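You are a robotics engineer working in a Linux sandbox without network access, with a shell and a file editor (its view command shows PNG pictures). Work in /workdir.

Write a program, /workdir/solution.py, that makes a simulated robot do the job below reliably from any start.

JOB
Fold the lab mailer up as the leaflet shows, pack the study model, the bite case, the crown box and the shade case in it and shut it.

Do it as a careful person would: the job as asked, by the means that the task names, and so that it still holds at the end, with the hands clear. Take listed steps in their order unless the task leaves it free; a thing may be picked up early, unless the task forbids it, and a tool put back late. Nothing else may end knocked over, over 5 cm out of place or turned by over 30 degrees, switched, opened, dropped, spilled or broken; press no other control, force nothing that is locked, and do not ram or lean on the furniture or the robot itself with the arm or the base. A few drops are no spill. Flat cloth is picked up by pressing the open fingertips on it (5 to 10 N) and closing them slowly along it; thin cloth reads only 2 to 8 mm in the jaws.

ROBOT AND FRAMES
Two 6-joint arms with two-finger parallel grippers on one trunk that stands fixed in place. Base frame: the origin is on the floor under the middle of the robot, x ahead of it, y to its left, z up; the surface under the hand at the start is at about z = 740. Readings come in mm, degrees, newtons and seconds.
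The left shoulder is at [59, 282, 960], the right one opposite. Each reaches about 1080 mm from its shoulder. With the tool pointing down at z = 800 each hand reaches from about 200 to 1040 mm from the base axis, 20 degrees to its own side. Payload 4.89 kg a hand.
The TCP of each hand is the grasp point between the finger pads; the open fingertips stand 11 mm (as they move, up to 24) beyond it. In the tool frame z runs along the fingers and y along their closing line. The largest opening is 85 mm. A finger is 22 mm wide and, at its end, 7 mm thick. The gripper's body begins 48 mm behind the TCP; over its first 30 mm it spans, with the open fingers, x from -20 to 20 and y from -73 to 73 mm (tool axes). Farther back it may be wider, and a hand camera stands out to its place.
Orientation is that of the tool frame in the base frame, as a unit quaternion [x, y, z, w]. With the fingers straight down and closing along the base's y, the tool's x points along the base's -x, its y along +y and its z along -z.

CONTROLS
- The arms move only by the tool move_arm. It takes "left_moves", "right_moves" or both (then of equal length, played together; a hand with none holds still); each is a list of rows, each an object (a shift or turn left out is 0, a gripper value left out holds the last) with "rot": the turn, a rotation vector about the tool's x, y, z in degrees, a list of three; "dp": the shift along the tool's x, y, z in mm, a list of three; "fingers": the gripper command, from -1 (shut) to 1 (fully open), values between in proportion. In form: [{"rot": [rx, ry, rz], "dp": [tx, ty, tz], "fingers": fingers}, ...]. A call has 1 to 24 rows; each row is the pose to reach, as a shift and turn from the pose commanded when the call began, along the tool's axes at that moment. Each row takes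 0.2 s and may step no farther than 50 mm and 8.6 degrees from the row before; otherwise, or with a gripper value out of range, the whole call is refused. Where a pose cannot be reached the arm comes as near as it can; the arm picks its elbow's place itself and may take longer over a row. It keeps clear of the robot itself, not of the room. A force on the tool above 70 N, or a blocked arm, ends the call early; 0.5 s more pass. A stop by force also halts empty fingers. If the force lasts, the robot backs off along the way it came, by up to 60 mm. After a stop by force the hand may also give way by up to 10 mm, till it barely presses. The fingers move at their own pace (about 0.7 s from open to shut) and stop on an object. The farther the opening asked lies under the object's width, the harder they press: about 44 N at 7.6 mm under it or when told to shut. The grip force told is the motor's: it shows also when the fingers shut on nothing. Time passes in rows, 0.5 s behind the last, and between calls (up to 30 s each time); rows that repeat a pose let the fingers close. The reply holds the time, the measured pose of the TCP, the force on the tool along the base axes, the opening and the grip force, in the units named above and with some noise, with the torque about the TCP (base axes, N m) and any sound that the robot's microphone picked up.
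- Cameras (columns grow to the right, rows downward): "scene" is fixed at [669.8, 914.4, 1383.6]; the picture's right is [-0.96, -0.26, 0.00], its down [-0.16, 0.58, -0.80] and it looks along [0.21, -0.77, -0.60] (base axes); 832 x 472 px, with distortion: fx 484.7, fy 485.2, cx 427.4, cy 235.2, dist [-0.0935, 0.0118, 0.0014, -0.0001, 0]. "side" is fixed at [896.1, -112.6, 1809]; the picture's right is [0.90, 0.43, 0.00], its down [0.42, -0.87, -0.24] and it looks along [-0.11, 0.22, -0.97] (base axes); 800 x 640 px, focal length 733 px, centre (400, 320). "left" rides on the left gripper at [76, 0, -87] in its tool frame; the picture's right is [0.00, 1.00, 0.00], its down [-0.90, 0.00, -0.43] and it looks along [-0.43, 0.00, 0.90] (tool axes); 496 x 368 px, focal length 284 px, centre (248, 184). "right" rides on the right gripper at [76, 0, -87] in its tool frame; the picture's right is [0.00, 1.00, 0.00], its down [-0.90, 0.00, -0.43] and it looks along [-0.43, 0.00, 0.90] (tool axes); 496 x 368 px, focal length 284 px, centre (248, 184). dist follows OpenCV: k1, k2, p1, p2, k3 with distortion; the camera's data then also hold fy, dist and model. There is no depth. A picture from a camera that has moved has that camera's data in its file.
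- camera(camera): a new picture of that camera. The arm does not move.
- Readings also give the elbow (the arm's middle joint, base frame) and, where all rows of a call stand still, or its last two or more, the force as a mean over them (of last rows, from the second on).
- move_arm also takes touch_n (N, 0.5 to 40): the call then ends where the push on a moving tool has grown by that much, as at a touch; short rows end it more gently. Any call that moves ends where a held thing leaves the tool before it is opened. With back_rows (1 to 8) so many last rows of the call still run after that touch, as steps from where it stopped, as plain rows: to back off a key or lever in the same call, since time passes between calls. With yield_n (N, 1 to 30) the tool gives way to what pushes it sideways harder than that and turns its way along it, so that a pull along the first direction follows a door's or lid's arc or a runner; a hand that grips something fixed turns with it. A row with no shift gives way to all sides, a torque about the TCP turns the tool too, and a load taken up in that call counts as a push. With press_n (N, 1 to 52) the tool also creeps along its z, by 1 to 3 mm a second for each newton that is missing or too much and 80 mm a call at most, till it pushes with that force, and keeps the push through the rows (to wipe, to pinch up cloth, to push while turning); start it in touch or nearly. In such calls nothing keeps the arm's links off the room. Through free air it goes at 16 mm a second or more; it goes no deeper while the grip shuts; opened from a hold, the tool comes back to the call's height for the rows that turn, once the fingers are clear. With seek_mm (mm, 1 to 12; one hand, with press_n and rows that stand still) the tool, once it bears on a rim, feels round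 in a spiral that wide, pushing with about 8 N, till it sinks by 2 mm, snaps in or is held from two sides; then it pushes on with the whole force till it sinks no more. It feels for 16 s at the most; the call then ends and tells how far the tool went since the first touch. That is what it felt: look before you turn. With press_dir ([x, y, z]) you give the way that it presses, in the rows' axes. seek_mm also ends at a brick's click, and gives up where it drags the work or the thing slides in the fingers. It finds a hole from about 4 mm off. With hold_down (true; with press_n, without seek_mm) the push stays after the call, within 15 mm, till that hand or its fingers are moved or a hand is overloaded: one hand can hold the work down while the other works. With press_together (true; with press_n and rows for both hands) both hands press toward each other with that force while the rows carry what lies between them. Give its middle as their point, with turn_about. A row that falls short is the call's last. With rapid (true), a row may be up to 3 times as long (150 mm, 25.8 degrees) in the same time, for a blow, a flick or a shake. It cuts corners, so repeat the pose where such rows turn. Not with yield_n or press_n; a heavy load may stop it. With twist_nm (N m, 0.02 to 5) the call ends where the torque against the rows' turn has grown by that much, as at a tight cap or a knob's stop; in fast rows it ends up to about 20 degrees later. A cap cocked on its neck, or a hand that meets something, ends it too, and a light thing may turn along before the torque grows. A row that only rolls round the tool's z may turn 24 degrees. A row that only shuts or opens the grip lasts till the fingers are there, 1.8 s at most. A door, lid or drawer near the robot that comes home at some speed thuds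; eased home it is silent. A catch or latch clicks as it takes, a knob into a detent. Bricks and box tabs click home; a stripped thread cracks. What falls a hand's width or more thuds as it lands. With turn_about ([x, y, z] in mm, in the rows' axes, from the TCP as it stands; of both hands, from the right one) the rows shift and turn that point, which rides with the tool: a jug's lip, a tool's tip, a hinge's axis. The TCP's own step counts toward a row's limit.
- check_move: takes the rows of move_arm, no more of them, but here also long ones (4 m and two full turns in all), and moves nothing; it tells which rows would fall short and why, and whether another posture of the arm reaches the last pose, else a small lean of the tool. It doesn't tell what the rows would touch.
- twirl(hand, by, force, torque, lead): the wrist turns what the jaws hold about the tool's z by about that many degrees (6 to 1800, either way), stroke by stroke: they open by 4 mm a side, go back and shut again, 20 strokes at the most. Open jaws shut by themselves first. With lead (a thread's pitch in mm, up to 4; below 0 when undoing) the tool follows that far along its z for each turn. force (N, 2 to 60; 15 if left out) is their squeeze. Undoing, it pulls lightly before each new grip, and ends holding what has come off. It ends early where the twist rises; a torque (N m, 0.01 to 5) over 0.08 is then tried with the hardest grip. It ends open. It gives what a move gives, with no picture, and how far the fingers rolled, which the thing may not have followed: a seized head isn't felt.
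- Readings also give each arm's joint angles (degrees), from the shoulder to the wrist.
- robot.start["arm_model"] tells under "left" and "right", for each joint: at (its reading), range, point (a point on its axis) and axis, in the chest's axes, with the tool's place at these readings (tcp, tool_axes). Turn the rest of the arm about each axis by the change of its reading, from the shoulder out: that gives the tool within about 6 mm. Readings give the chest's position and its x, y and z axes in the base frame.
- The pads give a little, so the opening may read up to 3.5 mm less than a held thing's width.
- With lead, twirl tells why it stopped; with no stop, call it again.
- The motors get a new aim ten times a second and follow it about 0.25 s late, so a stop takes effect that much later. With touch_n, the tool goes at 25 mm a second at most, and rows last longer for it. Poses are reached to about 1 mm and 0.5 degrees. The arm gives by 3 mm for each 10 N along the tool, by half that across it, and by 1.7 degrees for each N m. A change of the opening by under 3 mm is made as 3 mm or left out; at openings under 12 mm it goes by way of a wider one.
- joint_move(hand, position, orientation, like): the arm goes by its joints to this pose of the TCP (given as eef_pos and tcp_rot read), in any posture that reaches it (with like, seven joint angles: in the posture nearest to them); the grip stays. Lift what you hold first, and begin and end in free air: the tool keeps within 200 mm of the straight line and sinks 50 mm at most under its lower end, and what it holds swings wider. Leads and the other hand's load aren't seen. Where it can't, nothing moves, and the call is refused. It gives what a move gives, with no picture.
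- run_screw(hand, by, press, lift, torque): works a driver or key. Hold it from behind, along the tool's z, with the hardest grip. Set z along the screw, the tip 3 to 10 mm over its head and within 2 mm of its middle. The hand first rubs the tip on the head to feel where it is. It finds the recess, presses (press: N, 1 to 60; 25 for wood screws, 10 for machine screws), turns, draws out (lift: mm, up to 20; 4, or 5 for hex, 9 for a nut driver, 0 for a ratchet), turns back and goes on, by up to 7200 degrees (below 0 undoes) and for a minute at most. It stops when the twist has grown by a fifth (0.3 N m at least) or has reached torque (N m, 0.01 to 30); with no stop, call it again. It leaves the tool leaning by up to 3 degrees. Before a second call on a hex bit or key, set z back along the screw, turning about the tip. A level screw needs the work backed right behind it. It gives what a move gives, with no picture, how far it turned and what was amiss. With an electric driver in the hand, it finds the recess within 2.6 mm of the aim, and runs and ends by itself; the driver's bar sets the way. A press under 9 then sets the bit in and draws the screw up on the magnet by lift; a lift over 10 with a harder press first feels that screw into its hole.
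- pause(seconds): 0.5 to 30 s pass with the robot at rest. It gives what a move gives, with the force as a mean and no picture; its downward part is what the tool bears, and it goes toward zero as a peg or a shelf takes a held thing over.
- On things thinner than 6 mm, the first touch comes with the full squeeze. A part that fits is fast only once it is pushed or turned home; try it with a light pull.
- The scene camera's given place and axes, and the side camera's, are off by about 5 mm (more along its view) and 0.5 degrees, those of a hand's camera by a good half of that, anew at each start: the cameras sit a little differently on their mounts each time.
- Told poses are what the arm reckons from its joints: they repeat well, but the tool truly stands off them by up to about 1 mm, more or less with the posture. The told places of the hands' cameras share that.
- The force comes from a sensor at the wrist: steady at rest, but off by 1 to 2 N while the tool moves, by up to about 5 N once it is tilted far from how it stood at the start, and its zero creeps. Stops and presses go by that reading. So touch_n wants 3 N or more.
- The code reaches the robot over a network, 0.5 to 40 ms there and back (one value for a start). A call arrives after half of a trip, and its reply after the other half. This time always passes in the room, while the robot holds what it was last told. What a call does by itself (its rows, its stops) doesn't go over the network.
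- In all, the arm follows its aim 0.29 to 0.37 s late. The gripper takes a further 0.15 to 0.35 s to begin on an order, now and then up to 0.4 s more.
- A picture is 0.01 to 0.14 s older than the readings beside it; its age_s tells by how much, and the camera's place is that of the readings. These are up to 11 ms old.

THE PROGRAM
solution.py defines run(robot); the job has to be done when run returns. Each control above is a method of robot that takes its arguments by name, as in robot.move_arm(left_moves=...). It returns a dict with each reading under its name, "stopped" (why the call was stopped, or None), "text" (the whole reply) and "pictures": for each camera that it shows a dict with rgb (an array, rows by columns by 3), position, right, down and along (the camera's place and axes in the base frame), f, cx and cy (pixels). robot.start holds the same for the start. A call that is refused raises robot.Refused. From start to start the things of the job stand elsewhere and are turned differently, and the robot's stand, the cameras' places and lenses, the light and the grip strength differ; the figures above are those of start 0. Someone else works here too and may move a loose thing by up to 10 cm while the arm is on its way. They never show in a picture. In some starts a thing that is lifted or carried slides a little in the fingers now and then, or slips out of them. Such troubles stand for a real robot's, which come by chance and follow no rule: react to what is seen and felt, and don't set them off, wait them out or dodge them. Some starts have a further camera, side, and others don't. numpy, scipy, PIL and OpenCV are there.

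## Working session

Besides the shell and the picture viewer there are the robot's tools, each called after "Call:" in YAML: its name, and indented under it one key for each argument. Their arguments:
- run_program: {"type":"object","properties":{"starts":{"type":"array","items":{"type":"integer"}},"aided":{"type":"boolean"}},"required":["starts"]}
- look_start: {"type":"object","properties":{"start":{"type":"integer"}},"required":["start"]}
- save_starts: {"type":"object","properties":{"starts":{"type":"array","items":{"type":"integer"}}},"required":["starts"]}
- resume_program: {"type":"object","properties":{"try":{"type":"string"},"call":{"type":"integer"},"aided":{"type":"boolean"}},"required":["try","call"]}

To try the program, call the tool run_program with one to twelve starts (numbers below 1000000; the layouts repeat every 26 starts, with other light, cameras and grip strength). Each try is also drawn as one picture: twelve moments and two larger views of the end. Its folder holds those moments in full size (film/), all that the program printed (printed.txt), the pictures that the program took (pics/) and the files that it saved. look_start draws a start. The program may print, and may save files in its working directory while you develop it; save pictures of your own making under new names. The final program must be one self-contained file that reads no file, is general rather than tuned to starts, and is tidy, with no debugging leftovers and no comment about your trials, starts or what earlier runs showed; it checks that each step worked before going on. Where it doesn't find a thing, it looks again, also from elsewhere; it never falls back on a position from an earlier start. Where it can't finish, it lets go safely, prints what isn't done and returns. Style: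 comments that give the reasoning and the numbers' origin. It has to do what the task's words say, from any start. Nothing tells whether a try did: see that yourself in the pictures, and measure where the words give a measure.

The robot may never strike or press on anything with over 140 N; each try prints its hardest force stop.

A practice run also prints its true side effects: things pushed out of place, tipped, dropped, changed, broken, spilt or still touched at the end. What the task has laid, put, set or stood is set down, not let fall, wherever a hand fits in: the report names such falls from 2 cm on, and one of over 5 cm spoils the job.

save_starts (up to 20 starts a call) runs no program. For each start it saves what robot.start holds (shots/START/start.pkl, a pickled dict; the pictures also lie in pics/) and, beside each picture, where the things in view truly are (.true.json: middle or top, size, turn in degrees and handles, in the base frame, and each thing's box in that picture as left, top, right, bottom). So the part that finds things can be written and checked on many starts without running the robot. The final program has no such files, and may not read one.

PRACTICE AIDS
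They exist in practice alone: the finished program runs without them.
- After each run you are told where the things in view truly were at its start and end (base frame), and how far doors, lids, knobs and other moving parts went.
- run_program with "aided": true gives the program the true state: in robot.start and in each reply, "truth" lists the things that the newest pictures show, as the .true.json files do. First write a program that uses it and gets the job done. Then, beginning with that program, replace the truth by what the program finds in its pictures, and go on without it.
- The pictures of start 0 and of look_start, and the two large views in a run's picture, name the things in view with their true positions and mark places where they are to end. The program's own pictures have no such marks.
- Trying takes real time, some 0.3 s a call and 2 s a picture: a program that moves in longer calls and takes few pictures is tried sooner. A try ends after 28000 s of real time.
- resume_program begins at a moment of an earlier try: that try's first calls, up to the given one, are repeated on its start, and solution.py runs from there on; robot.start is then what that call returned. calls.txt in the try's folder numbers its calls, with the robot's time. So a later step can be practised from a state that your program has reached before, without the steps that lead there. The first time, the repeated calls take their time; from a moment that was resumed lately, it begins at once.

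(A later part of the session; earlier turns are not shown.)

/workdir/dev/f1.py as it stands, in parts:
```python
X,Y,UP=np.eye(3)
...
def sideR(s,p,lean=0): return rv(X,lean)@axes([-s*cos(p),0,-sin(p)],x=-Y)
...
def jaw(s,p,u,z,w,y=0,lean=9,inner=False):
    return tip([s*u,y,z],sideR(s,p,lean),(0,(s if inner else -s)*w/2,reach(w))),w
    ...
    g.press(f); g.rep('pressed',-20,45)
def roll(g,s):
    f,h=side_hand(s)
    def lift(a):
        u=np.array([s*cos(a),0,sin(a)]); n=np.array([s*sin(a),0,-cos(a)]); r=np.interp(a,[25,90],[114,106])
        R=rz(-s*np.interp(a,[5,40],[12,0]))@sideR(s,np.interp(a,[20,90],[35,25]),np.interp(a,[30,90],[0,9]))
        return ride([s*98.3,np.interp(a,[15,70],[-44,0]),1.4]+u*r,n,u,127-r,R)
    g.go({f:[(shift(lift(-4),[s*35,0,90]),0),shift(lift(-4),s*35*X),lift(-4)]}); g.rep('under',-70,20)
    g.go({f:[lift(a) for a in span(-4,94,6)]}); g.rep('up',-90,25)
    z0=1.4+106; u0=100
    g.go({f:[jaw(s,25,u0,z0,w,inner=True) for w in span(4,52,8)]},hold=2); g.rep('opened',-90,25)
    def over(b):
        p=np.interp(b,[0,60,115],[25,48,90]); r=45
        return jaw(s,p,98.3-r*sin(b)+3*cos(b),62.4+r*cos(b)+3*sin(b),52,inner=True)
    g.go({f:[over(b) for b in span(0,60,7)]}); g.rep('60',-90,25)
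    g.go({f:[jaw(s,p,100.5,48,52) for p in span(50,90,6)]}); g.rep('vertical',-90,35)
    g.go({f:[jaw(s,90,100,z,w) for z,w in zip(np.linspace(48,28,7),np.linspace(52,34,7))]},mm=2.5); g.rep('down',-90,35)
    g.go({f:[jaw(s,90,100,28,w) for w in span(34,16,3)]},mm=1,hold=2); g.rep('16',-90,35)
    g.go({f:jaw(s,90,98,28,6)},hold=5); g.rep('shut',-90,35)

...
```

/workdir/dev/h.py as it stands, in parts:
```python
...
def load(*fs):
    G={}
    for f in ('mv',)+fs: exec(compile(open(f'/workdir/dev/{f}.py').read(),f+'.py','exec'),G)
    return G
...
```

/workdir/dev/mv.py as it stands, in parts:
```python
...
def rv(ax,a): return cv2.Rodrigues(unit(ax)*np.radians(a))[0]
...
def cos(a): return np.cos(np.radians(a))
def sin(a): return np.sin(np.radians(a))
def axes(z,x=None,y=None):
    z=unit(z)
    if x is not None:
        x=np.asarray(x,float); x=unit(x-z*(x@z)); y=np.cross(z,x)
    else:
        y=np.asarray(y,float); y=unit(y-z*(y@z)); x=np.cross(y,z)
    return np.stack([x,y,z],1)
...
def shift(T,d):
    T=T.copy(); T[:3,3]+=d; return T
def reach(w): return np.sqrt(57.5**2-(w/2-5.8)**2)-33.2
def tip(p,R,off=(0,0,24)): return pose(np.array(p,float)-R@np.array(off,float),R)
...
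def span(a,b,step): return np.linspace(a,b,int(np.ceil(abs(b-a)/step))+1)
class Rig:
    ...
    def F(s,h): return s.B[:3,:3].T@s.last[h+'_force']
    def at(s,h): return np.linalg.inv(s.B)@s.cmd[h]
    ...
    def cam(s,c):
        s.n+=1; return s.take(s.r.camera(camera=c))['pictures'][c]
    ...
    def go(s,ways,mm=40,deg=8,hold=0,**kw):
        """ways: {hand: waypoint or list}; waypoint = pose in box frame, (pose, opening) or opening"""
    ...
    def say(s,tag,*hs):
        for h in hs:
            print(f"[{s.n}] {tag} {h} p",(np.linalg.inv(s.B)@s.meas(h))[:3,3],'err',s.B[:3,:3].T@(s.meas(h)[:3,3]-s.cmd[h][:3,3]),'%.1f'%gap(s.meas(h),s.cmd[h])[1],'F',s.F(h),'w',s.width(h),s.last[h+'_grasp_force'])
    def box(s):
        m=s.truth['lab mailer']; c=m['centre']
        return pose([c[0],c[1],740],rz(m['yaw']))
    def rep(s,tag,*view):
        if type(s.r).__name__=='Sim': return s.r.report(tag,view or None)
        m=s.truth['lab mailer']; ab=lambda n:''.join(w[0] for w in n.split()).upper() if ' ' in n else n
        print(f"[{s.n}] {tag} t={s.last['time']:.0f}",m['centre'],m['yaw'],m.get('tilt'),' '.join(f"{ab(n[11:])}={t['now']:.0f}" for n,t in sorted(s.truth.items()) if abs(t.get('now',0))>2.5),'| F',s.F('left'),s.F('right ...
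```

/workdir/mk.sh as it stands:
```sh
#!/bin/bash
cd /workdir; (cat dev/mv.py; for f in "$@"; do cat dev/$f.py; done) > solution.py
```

```bash
cd /workdir && python - <<'E'
import json,glob
seen={}
for f in sorted(glob.glob('shots/*/pics/*.true.json')):
    d=json.load(open(f)); d=d.get('things',d) if isinstance(d,dict) else d
    for t in d:
        if t['name'] not in seen or 'shots/23/' in f: seen[t['name']]=t
for n,t in seen.items():
    if 'right' not in n: print({k:v for k,v in t.items() if k not in('box',)})
E
```

```text
{'name': 'lab mailer', 'centre': [737.0, 18.0, 741.0], 'size': [196.0, 113.0, 3.0], 'yaw': -109.0, 'tilt': 0, 'foot_top_z': [740.0, 743.0]}
{'name': 'study model', 'centre': [789.0, -324.0, 759.0], 'size': [58.0, 52.0, 26.0], 'yaw': -22.0, 'tilt': 0, 'foot_top_z': [746.0, 772.0]}
{'name': 'lab mailer inside', 'top': [741.0, 17.0, 743.0], 'size': [152.0, 86.0], 'yaw': -109.0}
{'name': 'bite case', 'centre': [868.0, -357.0, 758.0], 'size': [56.0, 44.0, 24.0], 'yaw': -22.0, 'tilt': 0, 'foot_top_z': [746.0, 770.0]}
{'name': 'crown box', 'centre': [816.0, -250.0, 756.0], 'size': [36.0, 36.0, 20.0], 'yaw': -22.0, 'tilt': 0, 'foot_top_z': [746.0, 766.0]}
{'name': 'shade case', 'centre': [896.0, -287.0, 755.0], 'size': [56.0, 26.0, 18.0], 'yaw': -22.0, 'tilt': 0, 'foot_top_z': [746.0, 764.0]}
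{'name': 'lab mailer left wall top', 'centre': [789.0, 172.0, 741.0], 'moves': 'turns', 'axis': [0.95, -0.32, 0.0], 'pivot': [788.0, 169.0, 741.0], 'now': 0.0, 'shut_open': [90.0, 0.0]}
{'name': 'lab mailer left inner wall', 'centre': [800.0, 204.0, 741.0], 'handles': [[807.0, 225.0, 741.0]], 'moves': 'turns', 'axis': [0.95, -0.32, 0.0], 'pivot': [790.0, 175.0, 741.0], 'now': 0.0, 'shut_open': [90.0, 0.0]}
{'name': 'lab mailer left outer wall', 'centre': [779.0, 140.0, 741.0], 'moves': 'turns', 'axis': [0.95, -0.32, 0.0], 'pivot': [769.0, 111.0, 741.0], 'now': -0.0, 'shut_open': [90.0, 0.0]}
{'name': 'lab mailer left back ear', 'centre': [712.0, 358.0, 741.0], 'handles': [[692.0, 356.0, 741.0]], 'moves': 'turns', 'axis': [0.09, 1.0, 0.0], 'pivot': [737.0, 358.0, 741.0], 'now': 0.0, 'shut_open': [90.0, 0.0]}
{'name': 'lab mailer left front ear', 'centre': [695.0, 159.0, 741.0], 'handles': [[704.0, 176.0, 741.0]], 'moves': 'turns', 'axis': [0.95, -0.32, 0.0], 'pivot': [685.0, 136.0, 741.0], 'now': -0.0, 'shut_open': [90.0, 0.0]}
{'name': 'lab mailer left lid wing', 'centre': [731.0, 444.0, 741.0], 'handles': [[710.0, 458.0, 741.0]], 'moves': 'turns', 'axis': [0.09, 1.0, 0.0], 'pivot': [753.0, 440.0, 741.0], 'now': 0.0, 'shut_open': [90.0, 0.0]}
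{'name': 'lab mailer back wall', 'centre': [820.0, -10.0, 741.0], 'moves': 'turns', 'axis': [-0.32, -0.95, 0.0], 'pivot': [791.0, 0.0, 741.0], 'now': -0.0, 'shut_open': [90.0, 0.0]}
{'name': 'lab mailer front wall', 'centre': [655.0, 46.0, 741.0], 'moves': 'turns', 'axis': [0.32, 0.95, 0.0], 'pivot': [684.0, 36.0, 741.0], 'now': 0.0, 'shut_open': [90.0, 0.0]}
{'name': 'lab mailer lid', 'centre': [840.0, 433.0, 741.0], 'moves': 'turns', 'axis': [1.0, -0.09, 0.0], 'pivot': [834.0, 379.0, 741.0], 'now': -0.0, 'shut_open': [90.0, 0.0]}
{'name': 'yellow job tray', 'centre': [843.0, -121.0, 745.0], 'size': [170.0, 150.0, 11.0], 'yaw': -17.0, 'tilt': 0, 'foot_top_z': [740.0, 751.0]}
{'name': 'lab mailer tuck flap', 'centre': [719.0, 452.0, 741.0], 'handles': [[709.0, 468.0, 741.0]], 'moves': 'turns', 'axis': [0.86, 0.51, 0.0], 'pivot': [732.0, 428.0, 741.0], 'now': -0.0, 'shut_open': [90.0, 0.0]}
```

```bash
cd /workdir && python - <<'E'
import cv2,glob,numpy as np
a=cv2.imread('runs/020_start23/pics/099_left.png')
c=a[70:220,190:320]
c=cv2.resize(c,None,fx=6,fy=6,interpolation=cv2.INTER_CUBIC)
c=np.clip((c/255.)**0.7*300,0,255).astype('u1')
b=cv2.imread('runs/020_start23/pics/102_left.png')[40:260,200:340]
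b=cv2.resize(b,None,fx=900/220,fy=900/220,interpolation=cv2.INTER_CUBIC)
cv2.imwrite('v/m.png',np.hstack([c,b[:900]]))
E
```

```text
(no output)
```

View /workdir/v/m.png

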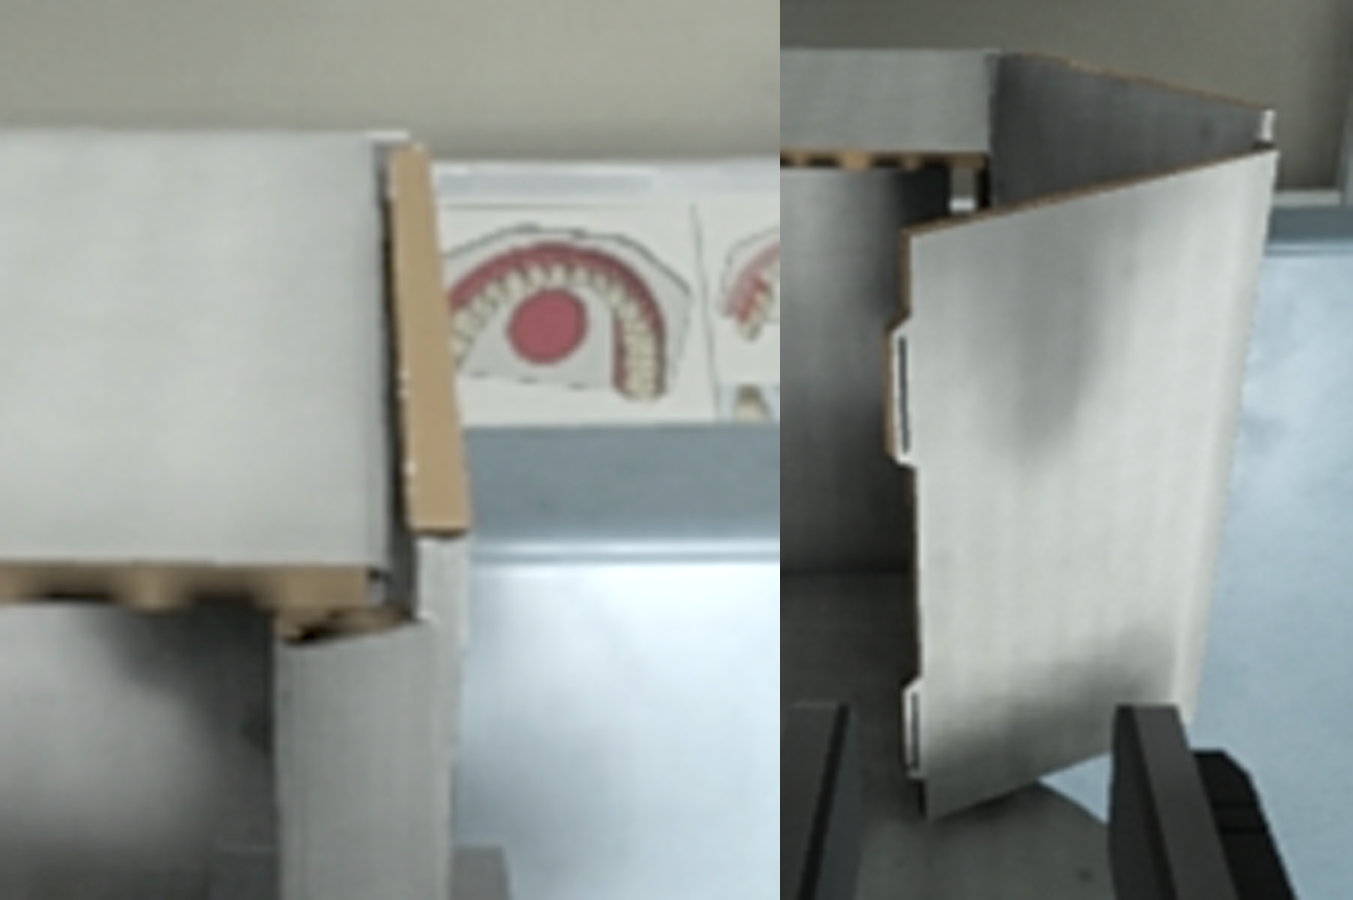

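```bash
cd /workdir && cat > dev/x2.py <<'E'
def run(robot):
    g=Rig(robot); g.cam('left'); g.B=g.box(); g.pressing={'right'}; g.w={'left':6,'right':20}
    T=g.at('left')
    g.go({'left':0},hold=5); g.rep('squeeze'); g.say('','left')
    for d in (7,14):
        r=g.go({'left':shift(T,-d*UP)},mm=3,hold=2); g.rep('down %d'%d); g.say('','left')
    g.go({'left':shift(T,-3*UP)},mm=3)
    g.go({'left':14},hold=4); g.rep('loose')
    g.go({'right':shift(g.at('right'),40*UP),}); g.rep('holder off')
    g.go({'left':T},mm=3)
    g.go({'left':0},hold=5); g.rep('squeeze'); g.say('','left')
    for d in (7,14):
        r=g.go({'left':shift(T,-d*UP)},mm=3,hold=2); g.rep('down %d'%d); g.say('','left')
    g.go({'left':shift(T,-3*UP)},mm=3)
    g.go({'left':30},hold=4); g.rep('open')
    g.cam('left'); g.rep('end')
E
./mk.sh f1 x2
```

```text
(no output)
```

Call:
resume_program:
  try: "020_start23"
  call: 73
  aided: true

```text
start 23: the program ran to its end; ended at 213 s after 15 calls; force stops 0; side effects: lab mailer left inner is still touched; picture: runs/022_start23/film.png
truly, at the start (base frame, mm): lab mailer middle [737.0, 18.0, 741.0], turned -109.0 degrees; study model middle [789.0, -324.0, 759.0], turned -22.0 degrees; lab mailer inside top [741.0, 17.0, 743.0], turned -109.0 degrees; bite case middle [868.0, -357.0, 758.0], turned -22.0 degrees; crown box middle [816.0, -250.0, 756.0], turned -22.0 degrees; shade case middle [896.0, -287.0, 755.0], turned -22.0 degrees; lab mailer front wall middle [655.0, 46.0, 741.0], turned to 0.0 degrees (shut 90.0, open 0.0); lab mailer left front ear middle [695.0, 159.0, 741.0], turned to -0.0 degrees (shut 90.0, open 0.0); lab mailer right front ear middle [618.0, -68.0, 741.0], turned to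 -0.0 degrees (shut 90.0, open 0.0); lab mailer left outer wall middle [779.0, 140.0, 741.0], turned to -0.0 degrees (shut 90.0, open 0.0); lab mailer right inner wall middle [675.0, -168.0, 741.0], turned to 0.0 degrees (shut 90.0, open 0.0); lab mailer left wall top middle [789.0, 172.0, 741.0], turned to 0.0 degrees (shut 90.0, open 0.0); lab mailer left inner wall middle [800.0, 204.0, 741.0], turned to 0.0 degrees (shut 90.0, open 0.0); lab mailer right outer wall middle [696.0, -104.0, 741.0], turned to -0.0 degrees (shut 90.0, open 0.0); lab mailer right wall top middle [685.0, -136.0, 741.0], turned to 0.0 degrees (shut 90.0, open 0.0); lab mailer back wall middle [820.0, -10.0, 741.0], turned to -0.0 degrees (shut 90.0, open 0.0)
truly, at the end (base frame, mm): lab mailer middle [589.0, 266.0, 741.0], turned -92.0 degrees; study model middle [789.0, -324.0, 759.0], turned -22.0 degrees; lab mailer inside top [593.0, 266.0, 743.0], turned -92.0 degrees; bite case middle [868.0, -357.0, 758.0], turned -22.0 degrees; crown box middle [816.0, -250.0, 756.0], turned -22.0 degrees; shade case middle [896.0, -287.0, 755.0], turned -22.0 degrees; lab mailer left inner wall middle [592.0, 346.0, 780.0], turned to 99.2 degrees (shut 90.0, open 0.0); lab mailer left wall top middle [592.0, 363.0, 805.0], turned to 55.0 degrees (shut 90.0, open 0.0); lab mailer left outer wall middle [592.0, 365.0, 772.0], turned to 88.5 degrees (shut 90.0, open 0.0); lab mailer left front ear middle [556.0, 362.0, 774.0], turned to 89.2 degrees (shut 90.0, open 0.0); lab mailer right front ear middle [550.0, 170.0, 774.0], turned to 85.0 degrees (shut 90.0, open 0.0); lab mailer right back ear middle [623.0, 168.0, 774.0], turned to 86.5 degrees (shut 90.0, open 0.0); lab mailer right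 lid wing middle [661.0, 154.0, 857.0], turned to 0.0 degrees (shut 90.0, open 0.0); lab mailer right outer wall middle [586.0, 137.0, 742.0], turned to 0.2 degrees (shut 90.0, open 0.0); lab mailer left lid wing middle [668.0, 373.0, 857.0], turned to -1.5 degrees (shut 90.0, open 0.0); lab mailer front wall middle [528.0, 267.0, 771.0], turned to 81.6 degrees (shut 90.0, open 0.0)
truly, parts that move: lab mailer front wall turns from 90 (shut) to 0 (open) degrees: 0 at the start, 0 to 91.4 on the way, 81.6 at the end; lab mailer left front ear turns from 90 (shut) to 0 (open) degrees: -0 at the start, -0 to 89.8 on the way, 89.2 at the end; lab mailer right front ear turns from 90 (shut) to 0 (open) degrees: -0 at the start, -0 to 106.9 on the way, 85 at the end; lab mailer left outer wall turns from 90 (shut) to 0 (open) degrees: -0 at the start, -0 to 90.2 on the way, 88.5 at the end; lab mailer right inner wall turns from 90 (shut) to 0 (open) degrees: 0 at the start, 0 to 0 on the way, 0 at the end; lab mailer left wall top turns from 90 (shut) to 0 (open) degrees: 0 at the start, 0 to 67.9 on the way, 55 at the end; lab mailer left inner wall turns from 90 (shut) to 0 (open) degrees: 0 at the start, 0 to 115.9 on the way, 99.2 at the end; lab mailer right outer wall turns from 90 (shut) to 0 (open) degrees: -0 at the start, -0 to 0.8 on the way, 0.2 at the end
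[2] squeeze t=190 [591.0, 259.0, 742.0] -91.0 0 BW=91 FW=91 LFE=90 LIW=113 LOW=90 LWT=67 RBE=109 RFE=107 | F [ 1.1  0.  -0.8] [ 0.9 -2.2 34.3] 9.2 45.6
[2]  left p [-94.8  -4.6  51.8] err [-0.1  0.1  0. ] 0.0 F [ 1.1  0.  -0.8] w 9.2 8.4
[3] down 7 t=192 [591.0, 259.0, 741.0] -91.0 0 BW=91 FW=91 LFE=90 LIW=113 LOW=90 LWT=67 RBE=109 RFE=107 | F [ 0.  -2.2 11.4] [ 0.1 -1.3 33.5] 9.2 45.6
[3]  left p [-94.5  -4.1  50. ] err [0.2 0.6 5.2] 0.3 F [ 0.  -2.2 11.4] w 9.2 25.5
[4] down 14 t=194 [591.0, 259.0, 741.0] -91.0 0 BW=91 FW=91 LFE=90 LIW=113 LOW=90 LWT=67 RBE=109 RFE=107 | F [ 0.4 -5.9 26.5] [-0.5 -0.4 33.2] 9.2 45.6
[4]  left p [-94.5  -4.   49.9] err [ 0.2  0.7 12.1] 0.4 F [ 0.4 -5.9 26.5] w 9.2 25.9
[6] loose t=197 [591.0, 259.0, 741.0] -91.0 0 BW=91 FW=91 LFE=90 LIW=109 LOW=90 LWT=66 RBE=109 RFE=107 | F [ 1.4 -0.4 -0.2] [ 0.4 -2.1 34.3] 14.4 45.6
  STOP 8 stopped in row 1 (right hand): the held thing left the tool; the commanded pose is now the measured one
[8] holder off t=201 [591.0, 261.0, 742.0] -91.0 0 BW=91 FW=90 LFE=89 LIW=109 LOW=90 LWT=63 RBE=87 RFE=86 | F [ 0.  -0.3 -0.6] [ 0.2 -0.2 -0.7] 14.8 29.6
[10] squeeze t=206 [590.0, 259.0, 744.0] -91.0 1 BW=91 FW=90 LFE=90 LIW=116 LOW=90 LWT=64 RBE=86 RFE=85 | F [-0.1 -0.  -0.7] [ 0.1 -0.3 -0.8] 9.2 29.2
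[10]  left p [-94.5  -5.   52.6] err [ 0.2 -0.3  0.8] 0.2 F [-0.1 -0.  -0.7] w 9.2 25.7
[11] down 7 t=207 [590.0, 258.0, 742.0] -91.0 0 BW=91 FW=90 LFE=90 LIW=116 LOW=90 LWT=64 RBE=86 RFE=85 | F [-0.3 -2.5  7.8] [ 0.  -0.1 -0.6] 9.2 29.2
[11]  left p [-94.3  -5.1  49.2] err [ 0.4 -0.5  4.4] 0.6 F [-0.3 -2.5  7.8] w 9.2 26.2
[12] down 14 t=209 [590.0, 258.0, 741.0] -91.0 0 BW=91 FW=90 LFE=90 LIW=116 LOW=90 LWT=64 RBE=86 RFE=85 | F [-0.1 -5.1 23.6] [-0.1 -0.3 -0.6] 9.2 29.2
[12]  left p [-94.3  -5.   49.1] err [ 0.4 -0.4 11.3] 0.7 F [-0.1 -5.1 23.6] w 9.2 25.6
[14] open t=213 [589.0, 266.0, 741.0] -92.0 0 BW=91 FW=82 LFE=89 LIW=99 LOW=88 LWT=55 RBE=86 RFE=85 | F [0.2 0.4 0.4] [ 0.  -0.2 -0.9] 30.4 29.2
[15] end t=213 [589.0, 266.0, 741.0] -92.0 0 BW=91 FW=82 LFE=89 LIW=99 LOW=88 LWT=55 RBE=86 RFE=85 | F [0.2 0.4 0.4] [ 0.  -0.2 -0.9] 30.4 29.2
```

```bash
cd /workdir && cat > dev/x2.py <<'E'
def run(robot):
    g=Rig(robot); g.cam('left'); g.B=g.box(); g.pressing={'right'}; g.w={'left':6,'right':20}
    J=lambda z,w,y=40,lean=31:(tip([-95,y,z],sideR(-1,90,lean)),w)
    g.go({'left':15},hold=2)
    g.go({'left':[J(28,15,20,20),J(22,15)]},mm=8,deg=4); g.rep('leaned'); g.say('','left')
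    g.go({'left':J(22,6)},hold=2); g.rep('pinch')
    for z in (15,11,7,3,-1,-5):
        r=g.go({'left':J(z,6)},mm=2,hold=2); g.rep('down %d'%z); g.say('','left')
        if g.F('left')[2]>45: break
    g.cam('left')
    g.go({'left':J(20,6)},mm=3)
    g.go({'left':30},hold=2); g.rep('open')
    g.go({'left':shift(g.at('left'),60*UP)}); g.cam('left'); g.rep('end')
E
./mk.sh f1 x2
```

```text
(no output)
```

Call:
resume_program:
  try: "020_start23"
  call: 73
  aided: true

```text
start 23: the program ran to its end; ended at 203 s after 15 calls; force stops 0; side effects: lab mailer right front ear is still touched; lab mailer front is still touched; lab mailer lid is still touched; lab mailer right back ear is still touched; picture: runs/023_start23/film.png
truly, at the start (base frame, mm): lab mailer middle [737.0, 18.0, 741.0], turned -109.0 degrees; study model middle [789.0, -324.0, 759.0], turned -22.0 degrees; lab mailer inside top [741.0, 17.0, 743.0], turned -109.0 degrees; bite case middle [868.0, -357.0, 758.0], turned -22.0 degrees; crown box middle [816.0, -250.0, 756.0], turned -22.0 degrees; shade case middle [896.0, -287.0, 755.0], turned -22.0 degrees; lab mailer front wall middle [655.0, 46.0, 741.0], turned to 0.0 degrees (shut 90.0, open 0.0); lab mailer left front ear middle [695.0, 159.0, 741.0], turned to -0.0 degrees (shut 90.0, open 0.0); lab mailer right front ear middle [618.0, -68.0, 741.0], turned to -0.0 degrees (shut 90.0, open 0.0); lab mailer left outer wall middle [779.0, 140.0, 741.0], turned to -0.0 degrees (shut 90.0, open 0.0); lab mailer right inner wall middle [675.0, -168.0, 741.0], turned to 0.0 degrees (shut 90.0, open 0.0); lab mailer left wall top middle [789.0, 172.0, 741.0], turned to 0.0 degrees (shut 90.0,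 open 0.0); lab mailer left inner wall middle [800.0, 204.0, 741.0], turned to 0.0 degrees (shut 90.0, open 0.0); lab mailer right outer wall middle [696.0, -104.0, 741.0], turned to -0.0 degrees (shut 90.0, open 0.0); lab mailer right wall top middle [685.0, -136.0, 741.0], turned to 0.0 degrees (shut 90.0, open 0.0); lab mailer back wall middle [820.0, -10.0, 741.0], turned to -0.0 degrees (shut 90.0, open 0.0)
truly, at the end (base frame, mm): lab mailer middle [591.0, 259.0, 742.0], turned -91.0 degrees; study model middle [789.0, -324.0, 759.0], turned -22.0 degrees; lab mailer inside top [595.0, 259.0, 744.0], turned -91.0 degrees; bite case middle [868.0, -357.0, 758.0], turned -22.0 degrees; crown box middle [816.0, -250.0, 756.0], turned -22.0 degrees; shade case middle [896.0, -287.0, 755.0], turned -22.0 degrees; lab mailer left lid wing middle [652.0, 367.0, 861.0], turned to -1.5 degrees (shut 90.0, open 0.0); lab mailer right front ear middle [557.0, 172.0, 770.0], turned to 106.7 degrees (shut 90.0, open 0.0); lab mailer right back ear middle [621.0, 171.0, 772.0], turned to 108.1 degrees (shut 90.0, open 0.0); lab mailer left wall top middle [591.0, 360.0, 805.0], turned to 52.4 degrees (shut 90.0, open 0.0); lab mailer left inner wall middle [591.0, 334.0, 788.0], turned to 82.1 degrees (shut 90.0, open 0.0); lab mailer left outer wall middle [592.0, 360.0, 773.0], turned to 85.4 degrees (shut 90.0, open 0.0); lab mailer right outer wall middle [589.0, 130.0, 743.0], turned to 0.9 degrees (shut 90.0, open 0.0); lab mailer front wall middle [535.0, 260.0, 771.0], turned to 91.5 degrees (shut 90.0, open 0.0); lab mailer back wall middle [646.0, 258.0, 775.0], turned to 90.6 degrees (shut 90.0, open 0.0); lab mailer right lid wing middle [647.0, 148.0, 860.0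], turned to 0.0 degrees (shut 90.0, open 0.0)
truly, parts that move: lab mailer front wall turns from 90 (shut) to 0 (open) degrees: 0 at the start, 0 to 91.5 on the way, 91.5 at the end; lab mailer left front ear turns from 90 (shut) to 0 (open) degrees: -0 at the start, -0 to 89.7 on the way, 89.3 at the end; lab mailer right front ear turns from 90 (shut) to 0 (open) degrees: -0 at the start, -0 to 107 on the way, 106.7 at the end; lab mailer left outer wall turns from 90 (shut) to 0 (open) degrees: -0 at the start, -0 to 90.2 on the way, 85.4 at the end; lab mailer right inner wall turns from 90 (shut) to 0 (open) degrees: 0 at the start, 0 to 0 on the way, 0 at the end; lab mailer left wall top turns from 90 (shut) to 0 (open) degrees: 0 at the start, 0 to 68.7 on the way, 52.4 at the end; lab mailer left inner wall turns from 90 (shut) to 0 (open) degrees: 0 at the start, 0 to 115.3 on the way, 82.1 at the end; lab mailer right outer wall turns from 90 (shut) to 0 (open) degrees: -0 at the start, -0 to 1.5 on the way, 0.9 at the end
[3] leaned t=186 [591.0, 259.0, 741.0] -91.0 0 BW=91 FW=91 LFE=90 LIW=113 LOW=90 LWT=64 RBE=109 RFE=107 | F [ 0.2  0.  -1.5] [ 1.  -2.6 34.4] 14.8 45.6
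[3]  left p [-95.3  27.5  42.8] err [-0.3 -0.1  0.2] 0.4 F [ 0.2  0.  -1.5] w 14.8 0.8
[4] pinch t=188 [591.0, 259.0, 742.0] -91.0 0 BW=91 FW=91 LFE=90 LIW=115 LOW=90 LWT=64 RBE=109 RFE=107 | F [ 0.9  1.7 -0.5] [ 0.5 -1.9 33.6] 9.2 45.6
[5] down 15 t=190 [591.0, 259.0, 741.0] -91.0 0 BW=91 FW=91 LFE=90 LIW=115 LOW=90 LWT=65 RBE=109 RFE=107 | F [0.9 0.3 6.5] [ 0.3 -1.5 34.2] 9.2 45.6
[5]  left p [-94.6  27.7  39.4] err [0.4 0.  3.8] 0.6 F [0.9 0.3 6.5] w 9.2 7.0
[6] down 11 t=191 [591.0, 259.0, 741.0] -91.0 0 BW=91 FW=91 LFE=90 LIW=115 LOW=90 LWT=65 RBE=109 RFE=107 | F [-0.5  1.5  6.3] [ 0.2 -1.6 33.4] 9.2 45.6
[6]  left p [-94.8  27.6  35.6] err [0.2 0.  4. ] 0.7 F [-0.5  1.5  6.3] w 9.2 7.8
[7] down 7 t=193 [591.0, 259.0, 741.0] -91.0 0 BW=91 FW=91 LFE=90 LIW=115 LOW=90 LWT=65 RBE=109 RFE=107 | F [-0.7  1.5  7.3] [ 0.5 -1.8 34. ] 9.2 45.6
[7]  left p [-94.6  27.4  31.6] err [ 0.4 -0.3  4. ] 0.7 F [-0.7  1.5  7.3] w 9.2 7.6
[8] down 3 t=194 [591.0, 259.0, 741.0] -91.0 0 BW=91 FW=91 LFE=90 LIW=114 LOW=90 LWT=66 RBE=109 RFE=107 | F [ 1.4 -1.5 15.5] [-0.7 -1.  33.2] 9.2 45.6
[8]  left p [-94.6  27.5  30.8] err [ 0.4 -0.2  7.2] 0.6 F [ 1.4 -1.5 15.5] w 9.2 7.3
[9] down -1 t=196 [591.0, 259.0, 741.0] -91.0 0 BW=91 FW=91 LFE=90 LIW=112 LOW=90 LWT=68 RBE=109 RFE=107 | F [ 1.7 -1.4 23.3] [-0.6 -0.6 33.4] 9.2 45.2
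[9]  left p [-94.6  27.8  30. ] err [ 0.4  0.1 10.4] 0.4 F [ 1.7 -1.4 23.3] w 9.2 7.2
[10] down -5 t=197 [591.0, 259.0, 741.0] -91.0 0 BW=91 FW=91 LFE=90 LIW=111 LOW=90 LWT=69 RBE=109 RFE=107 | F [ 1.7 -1.6 33. ] [-1.  -0.3 33.1] 9.2 45.2
[10]  left p [-94.7  27.7  29.5] err [ 0.3  0.  13.9] 0.2 F [ 1.7 -1.6 33. ] w 9.2 7.7
[13] open t=202 [591.0, 259.0, 742.0] -91.0 2 BW=91 FW=91 LBE=90 LFE=90 LIW=106 LOW=90 LWT=63 RBE=108 RFE=107 | F [-0.   0.8 -1.3] [-1.5 -2.5 32.1] 30.0 48.8
[15] end t=203 [591.0, 259.0, 742.0] -91.0 2 BW=91 FW=92 LBE=89 LFE=89 LIW=82 LOW=86 LWT=52 RBE=108 RFE=107 | F [-0.3  0.7 -2.3] [-1.3 -1.9 31.2] 30.0 48.8
```

```bash
cd /workdir; ls runs/023_start23/pics; python - <<'E'
import cv2,glob,numpy as np
fs=sorted(glob.glob('runs/023_start23/pics/*left.png'))[-2:]
ims=[np.clip((cv2.resize(cv2.imread(f),None,fx=1.6,fy=1.6,interpolation=cv2.INTER_CUBIC)/255.)**0.7*280,0,255).astype('u1') for f in fs]
cv2.imwrite('v/m.png',np.hstack(ims))
E
```

```text
102_left.json
102_left.png
103_left.json
103_left.png
114_left.json
114_left.png
118_left.json
118_left.png
```

View /workdir/v/m.png

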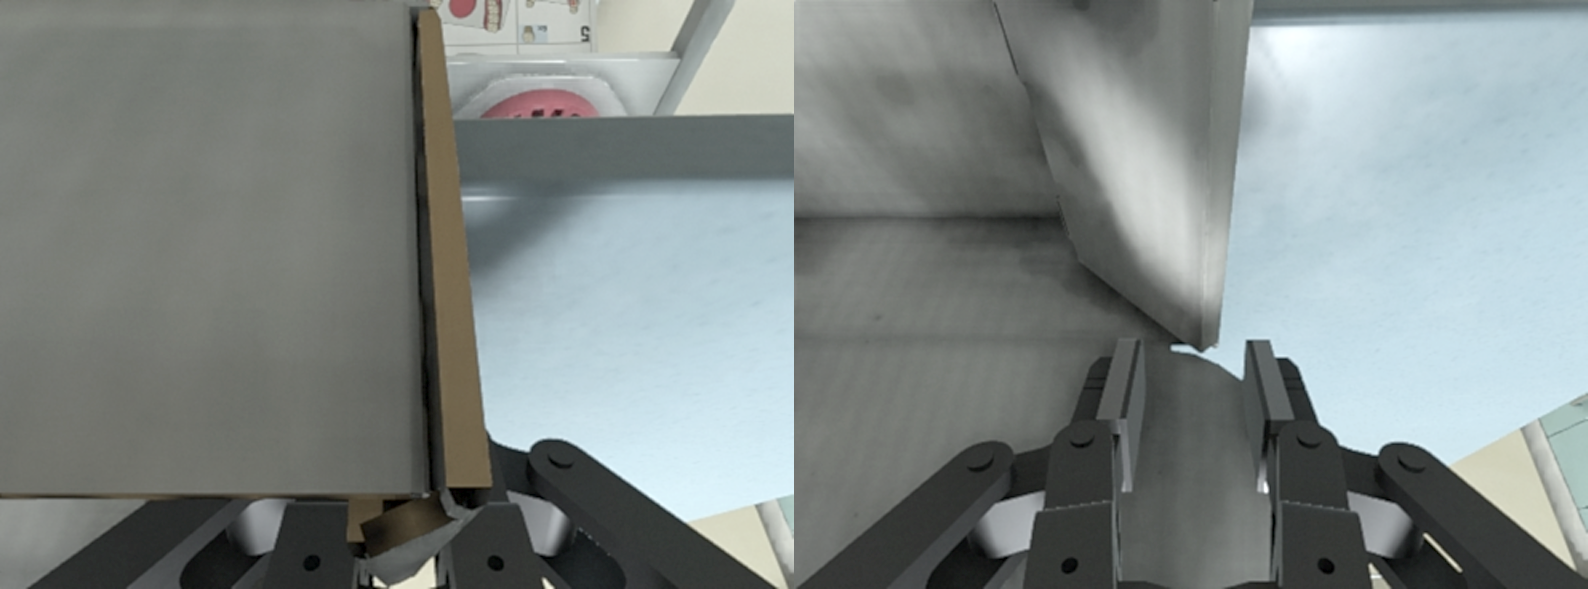

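```bash
cd /workdir
python - <<'E'
s=open('dev/f1.py').read()
s=s.replace("def roll(g,s):","def roll(g,s,ease=lambda:0):")
s=s.replace("g.rep('60',-90,25)\n","g.rep('60',-90,25); ease()\n")
s=s.replace("jaw(s,90,98,28,6)},hold=5)","jaw(s,90,99.6,28,0)},hold=2)")
open('dev/f1.py','w').write(s)
E
cat > dev/x2.py <<'E'
def run(robot):
    g=Rig(robot); g.cam('right'); g.B=g.box(); g.w={'left':0,'right':20}
    T=g.at('right'); g.say('','right')
    g.go({'right':shift(T,-10*UP)},mm=3,hold=1); g.rep('pressed'); g.say('','right')
    def ease():
        for d in (2,4,6):
            g.go({'right':shift(T,d*UP)},mm=4,hold=2); g.cam('right'); g.rep('ease %d'%d); g.say('','right')
            if max(g.truth['lab mailer front wall']['now'],g.truth['lab mailer back wall']['now'])<89.5: break
    roll(g,-1,ease); g.cam('left')
    g.go({'left':30},hold=2); g.rep('open')
    g.go({'left':shift(g.at('left'),60*UP)}); g.cam('left'); g.rep('end')
E
./mk.sh f1 x2
```

```text
(no output)
```

Call:
resume_program:
  try: "020_start23"
  call: 63
  aided: true

```text
start 23: the program ran to its end; ended at 191 s after 20 calls; force stops 0; side effects: lab mailer right front ear is still touched; lab mailer left side is still touched; lab mailer left inner is still touched; picture: runs/024_start23/film.png
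truly, at the start (base frame, mm): lab mailer middle [737.0, 18.0, 741.0], turned -109.0 degrees; study model middle [789.0, -324.0, 759.0], turned -22.0 degrees; lab mailer inside top [741.0, 17.0, 743.0], turned -109.0 degrees; bite case middle [868.0, -357.0, 758.0], turned -22.0 degrees; crown box middle [816.0, -250.0, 756.0], turned -22.0 degrees; shade case middle [896.0, -287.0, 755.0], turned -22.0 degrees; lab mailer front wall middle [655.0, 46.0, 741.0], turned to 0.0 degrees (shut 90.0, open 0.0); lab mailer left front ear middle [695.0, 159.0, 741.0], turned to -0.0 degrees (shut 90.0, open 0.0); lab mailer right front ear middle [618.0, -68.0, 741.0], turned to -0.0 degrees (shut 90.0, open 0.0); lab mailer left outer wall middle [779.0, 140.0, 741.0], turned to -0.0 degrees (shut 90.0, open 0.0); lab mailer right inner wall middle [675.0, -168.0, 741.0], turned to 0.0 degrees (shut 90.0, open 0.0); lab mailer left wall top middle [789.0, 172.0, 741.0], turned to 0.0 degrees (shut 90.0, open 0.0); lab mailer left inner wall middle [800.0, 204.0, 741.0], turned to 0.0 degrees (shut 90.0, open 0.0); lab mailer right outer wall middle [696.0, -104.0, 741.0], turned to -0.0 degrees (shut 90.0, open 0.0); lab mailer right wall top middle [685.0, -136.0, 741.0], turned to 0.0 degrees (shut 90.0, open 0.0); lab mailer back wall middle [820.0, -10.0, 741.0], turned to -0.0 degrees (shut 90.0, open 0.0)
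truly, at the end (base frame, mm): lab mailer middle [586.0, 275.0, 756.0], turned -93.0 degrees; study model middle [789.0, -324.0, 759.0], turned -22.0 degrees; lab mailer inside top [590.0, 274.0, 758.0], turned -93.0 degrees; bite case middle [868.0, -357.0, 758.0], turned -22.0 degrees; crown box middle [816.0, -250.0, 756.0], turned -22.0 degrees; shade case middle [896.0, -287.0, 755.0], turned -22.0 degrees; lab mailer left wall top middle [590.0, 370.0, 834.0], turned to 45.4 degrees (shut 90.0, open 0.0); lab mailer left inner wall middle [589.0, 340.0, 825.0], turned to 68.2 degrees (shut 90.0, open 0.0); lab mailer left outer wall middle [591.0, 372.0, 801.0], turned to 81.2 degrees (shut 90.0, open 0.0); lab mailer right back ear middle [619.0, 171.0, 776.0], turned to 83.6 degrees (shut 90.0, open 0.0); lab mailer right front ear middle [547.0, 180.0, 773.0], turned to 94.8 degrees (shut 90.0, open 0.0); lab mailer left front ear middle [556.0, 366.0, 800.0], turned to 88.2 degrees (shut 90.0, open 0.0); lab mailer left back ear middle [629.0, 362.0, 805.0], turned to 87.4 degrees (shut 90.0, open 0.0); lab mailer right outer wall middle [580.0, 147.0, 742.0], turned to 8.4 degrees (shut 90.0, open 0.0); lab mailer left lid wing middle [673.0, 362.0, 886.0], turned to -1.4 degrees (shut 90.0, open 0.0); lab mailer right lid wing middle [662.0, 145.0, 854.0], turned to 0.0 degrees (shut 90.0, open 0.0)
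truly, parts that move: lab mailer front wall turns from 90 (shut) to 0 (open) degrees: 0 at the start, 0 to 92.4 on the way, 92.4 at the end; lab mailer left front ear turns from 90 (shut) to 0 (open) degrees: -0 at the start, -0 to 90.1 on the way, 88.2 at the end; lab mailer right front ear turns from 90 (shut) to 0 (open) degrees: -0 at the start, -0 to 114.4 on the way, 94.8 at the end; lab mailer left outer wall turns from 90 (shut) to 0 (open) degrees: -0 at the start, -0 to 90.4 on the way, 81.2 at the end; lab mailer right inner wall turns from 90 (shut) to 0 (open) degrees: 0 at the start, 0 to 0 on the way, 0 at the end; lab mailer left wall top turns from 90 (shut) to 0 (open) degrees: 0 at the start, 0 to 73.7 on the way, 45.4 at the end; lab mailer left inner wall turns from 90 (shut) to 0 (open) degrees: 0 at the start, 0 to 110.8 on the way, 68.2 at the end; lab mailer right outer wall turns from 90 (shut) to 0 (open) degrees: -0 at the start, -0 to 8.4 on the way, 8.4 at the end
BW=92 FW=92 lid=-5 RBE=112 RFE=108 | F [-1.5  1.6  0.4] [ 0.5 -2.  11.8] 0.0 34.0
[2]  right p [73.6 -2.  65.5] err [ 0.1 -0.3  2.6] 0.5 F [ 0.5 -2.  11.8] w 34.0 0.8
[3] under t=162 [590.0, 259.0, 741.0] -91.0 0 BW=92 FW=92 lid=-5 RBE=112 RFE=108 | F [-2.9  1.9 -0.4] [-0.5 -1.3 10.3] 0.0 34.0
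[4] up t=167 [591.0, 259.0, 742.0] -91.0 0 BW=92 FW=92 LBE=89 LFE=89 LIW=9 LLW=-4 LOW=86 LWT=9 lid=-5 RBE=111 RFE=107 | F [-4.6  3.1  1. ] [-0.8 -0.   9.9] 0.0 34.0
[5] opened t=169 [591.0, 259.0, 741.0] -91.0 0 BW=92 FW=92 LBE=89 LFE=89 LIW=6 LLW=-3 LOW=86 LWT=6 lid=-5 RBE=111 RFE=107 | F [-4.   2.2  1.4] [ 0.1 -0.3 10.1] 52.0 34.0
[6] 60 t=172 [591.0, 259.0, 741.0] -91.0 0 BW=92 FW=92 LBE=90 LFE=90 LIW=22 LLW=-4 LOW=90 LWT=39 lid=-5 RBE=111 RFE=107 | F [-3.6  0.6  1.8] [ 0.4  0.8 10.6] 52.0 34.0
[8] ease 2 t=174 [591.0, 258.0, 741.0] -91.0 0 BW=92 FW=92 LBE=90 LFE=90 LIW=20 LOW=90 LWT=40 lid=-5 RBE=110 RFE=106 | F [-3.7  1.4  1.7] [0.2 0.  3. ] 52.0 30.4
[8]  right p [74. -2. 73.] err [ 0.5 -0.3 -1.9] 0.3 F [0.2 0.  3. ] w 30.4 0.0
[10] ease 4 t=175 [591.0, 258.0, 741.0] -91.0 0 BW=92 FW=92 LBE=90 LFE=90 LIW=20 LOW=90 LWT=40 lid=-5 RBE=110 RFE=106 | F [-3.7  1.2  1.8] [0.  0.  2.7] 52.0 30.0
[10]  right p [74.2 -2.  74.6] err [ 0.7 -0.3 -2.3] 0.3 F [0.  0.  2.7] w 30.0 0.1
[12] ease 6 t=176 [591.0, 258.0, 742.0] -91.0 0 BW=92 FW=92 LBE=90 LFE=90 LIW=20 LOW=90 LWT=40 lid=-5 RBE=87 RFE=106 | F [-3.1  1.3  1.7] [0.4 1.  1.3] 52.0 30.0
[12]  right p [74.1 -1.7 76.4] err [ 0.6  0.  -2.5] 0.3 F [0.4 1.  1.3] w 30.0 0.1
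[13] vertical t=179 [591.0, 257.0, 742.0] -92.0 1 BW=92 FW=92 LBE=90 LFE=90 LIW=54 LOW=90 LWT=61 lid=-5 RBE=87 RFE=107 | F [ 0.3 -0.1  1.2] [-0.2  0.9  1.6] 52.0 29.6
[14] down t=182 [590.0, 257.0, 743.0] -92.0 4 BW=81 FW=92 LBE=90 LFE=89 LIW=74 LOW=89 LWT=74 lid=-5 RBE=87 RFE=107 | F [ 0.8 -0.1  1.4] [-0.   0.5  2. ] 33.6 29.2
[15] 16 t=186 [590.0, 259.0, 743.0] -92.0 5 BW=82 FW=92 LBE=89 LFE=89 LIW=97 LOW=89 LWT=72 lid=-5 RBE=87 RFE=104 | F [ 0.1  0.  -0.6] [-0.   0.2  1.2] 16.8 29.6
[16] shut t=188 [590.0, 264.0, 743.0] -92.0 5 BW=82 FW=92 LBE=90 LFE=90 LIW=111 LOW=90 LWT=69 lid=-5 RBE=86 RFE=98 | F [-0.6 -0.9 -0.3] [0.1 1.  1.4] 9.6 29.2
[18] open t=189 [590.0, 264.0, 743.0] -92.0 5 BW=82 FW=92 LBE=89 LFE=89 LIW=98 LOW=89 LWT=65 lid=-5 RBE=86 RFE=98 | F [0.8 0.6 0.5] [0.3 0.3 1.3] 30.4 29.6
[20] end t=190 [586.0, 275.0, 756.0] -93.0 9 BW=82 FW=92 LBE=87 LFE=88 LIW=68 LOW=81 LWT=45 lid=-5 RBE=84 RFE=95 ROW=8 | F [-0.4 -0.2 -1. ] [0.3 0.3 0.2] 30.4 29.6
```

```bash
cd /workdir && cat > dev/x2.py <<'E'
def run(robot):
    g=Rig(robot); g.cam('left'); g.B=g.box(); g.pressing={'right'}; g.w={'left':6,'right':20}
    J=lambda z,w,y=40,lean=31:(tip([-95,y,z],sideR(-1,90,lean)),w)
    def at(a,dz=0,extra=0,e=0,s=1):
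        r=44*cos(e); y=56.5+48.3*cos(a)-r*sin(a); z=1.4+48.3*sin(a)+r*cos(a); w=2*y-3+extra
        return tip([s*(95-44*sin(e)),0,z+dz],rv(X,np.interp(a,[78,90],[0,5]))@axes(-UP,x=s*X),(0,0,reach(w))),w
    g.go({'left':24})
    g.go({'right':at(78,15,4)},hold=2); g.cam('right'); g.rep('holder off')
    g.go({'left':[J(28,24,20,20),J(22,24)]},mm=8,deg=4); g.rep('leaned')
    g.go({'left':J(22,6)},hold=2); g.rep('pinch')
    for z in (9,2):
        r=g.go({'left':J(z,6)},mm=3,hold=2); g.rep('down %d'%z); g.say('','left')
    g.cam('left')
    g.go({'right':[at(a,-np.interp(a,[78,90],[0,10]),np.interp(a,[78,90],[4,-3])) for a in span(78,90,1.6)]},hold=3); g.cam('right'); g.rep('raised')
    for z in (-3,-8,-13):
        r=g.go({'left':J(z,6)},mm=2,hold=2); g.rep('down %d'%z); g.say('','left')
        if g.F('left')[2]>42: break
    g.cam('left')
    g.go({'left':J(20,6)},mm=5)
    g.go({'left':30},hold=2); g.rep('open')
    g.go({'left':shift(g.at('left'),60*UP)}); g.cam('left'); g.rep('end')
E
./mk.sh f1 x2
```

```text
(no output)
```

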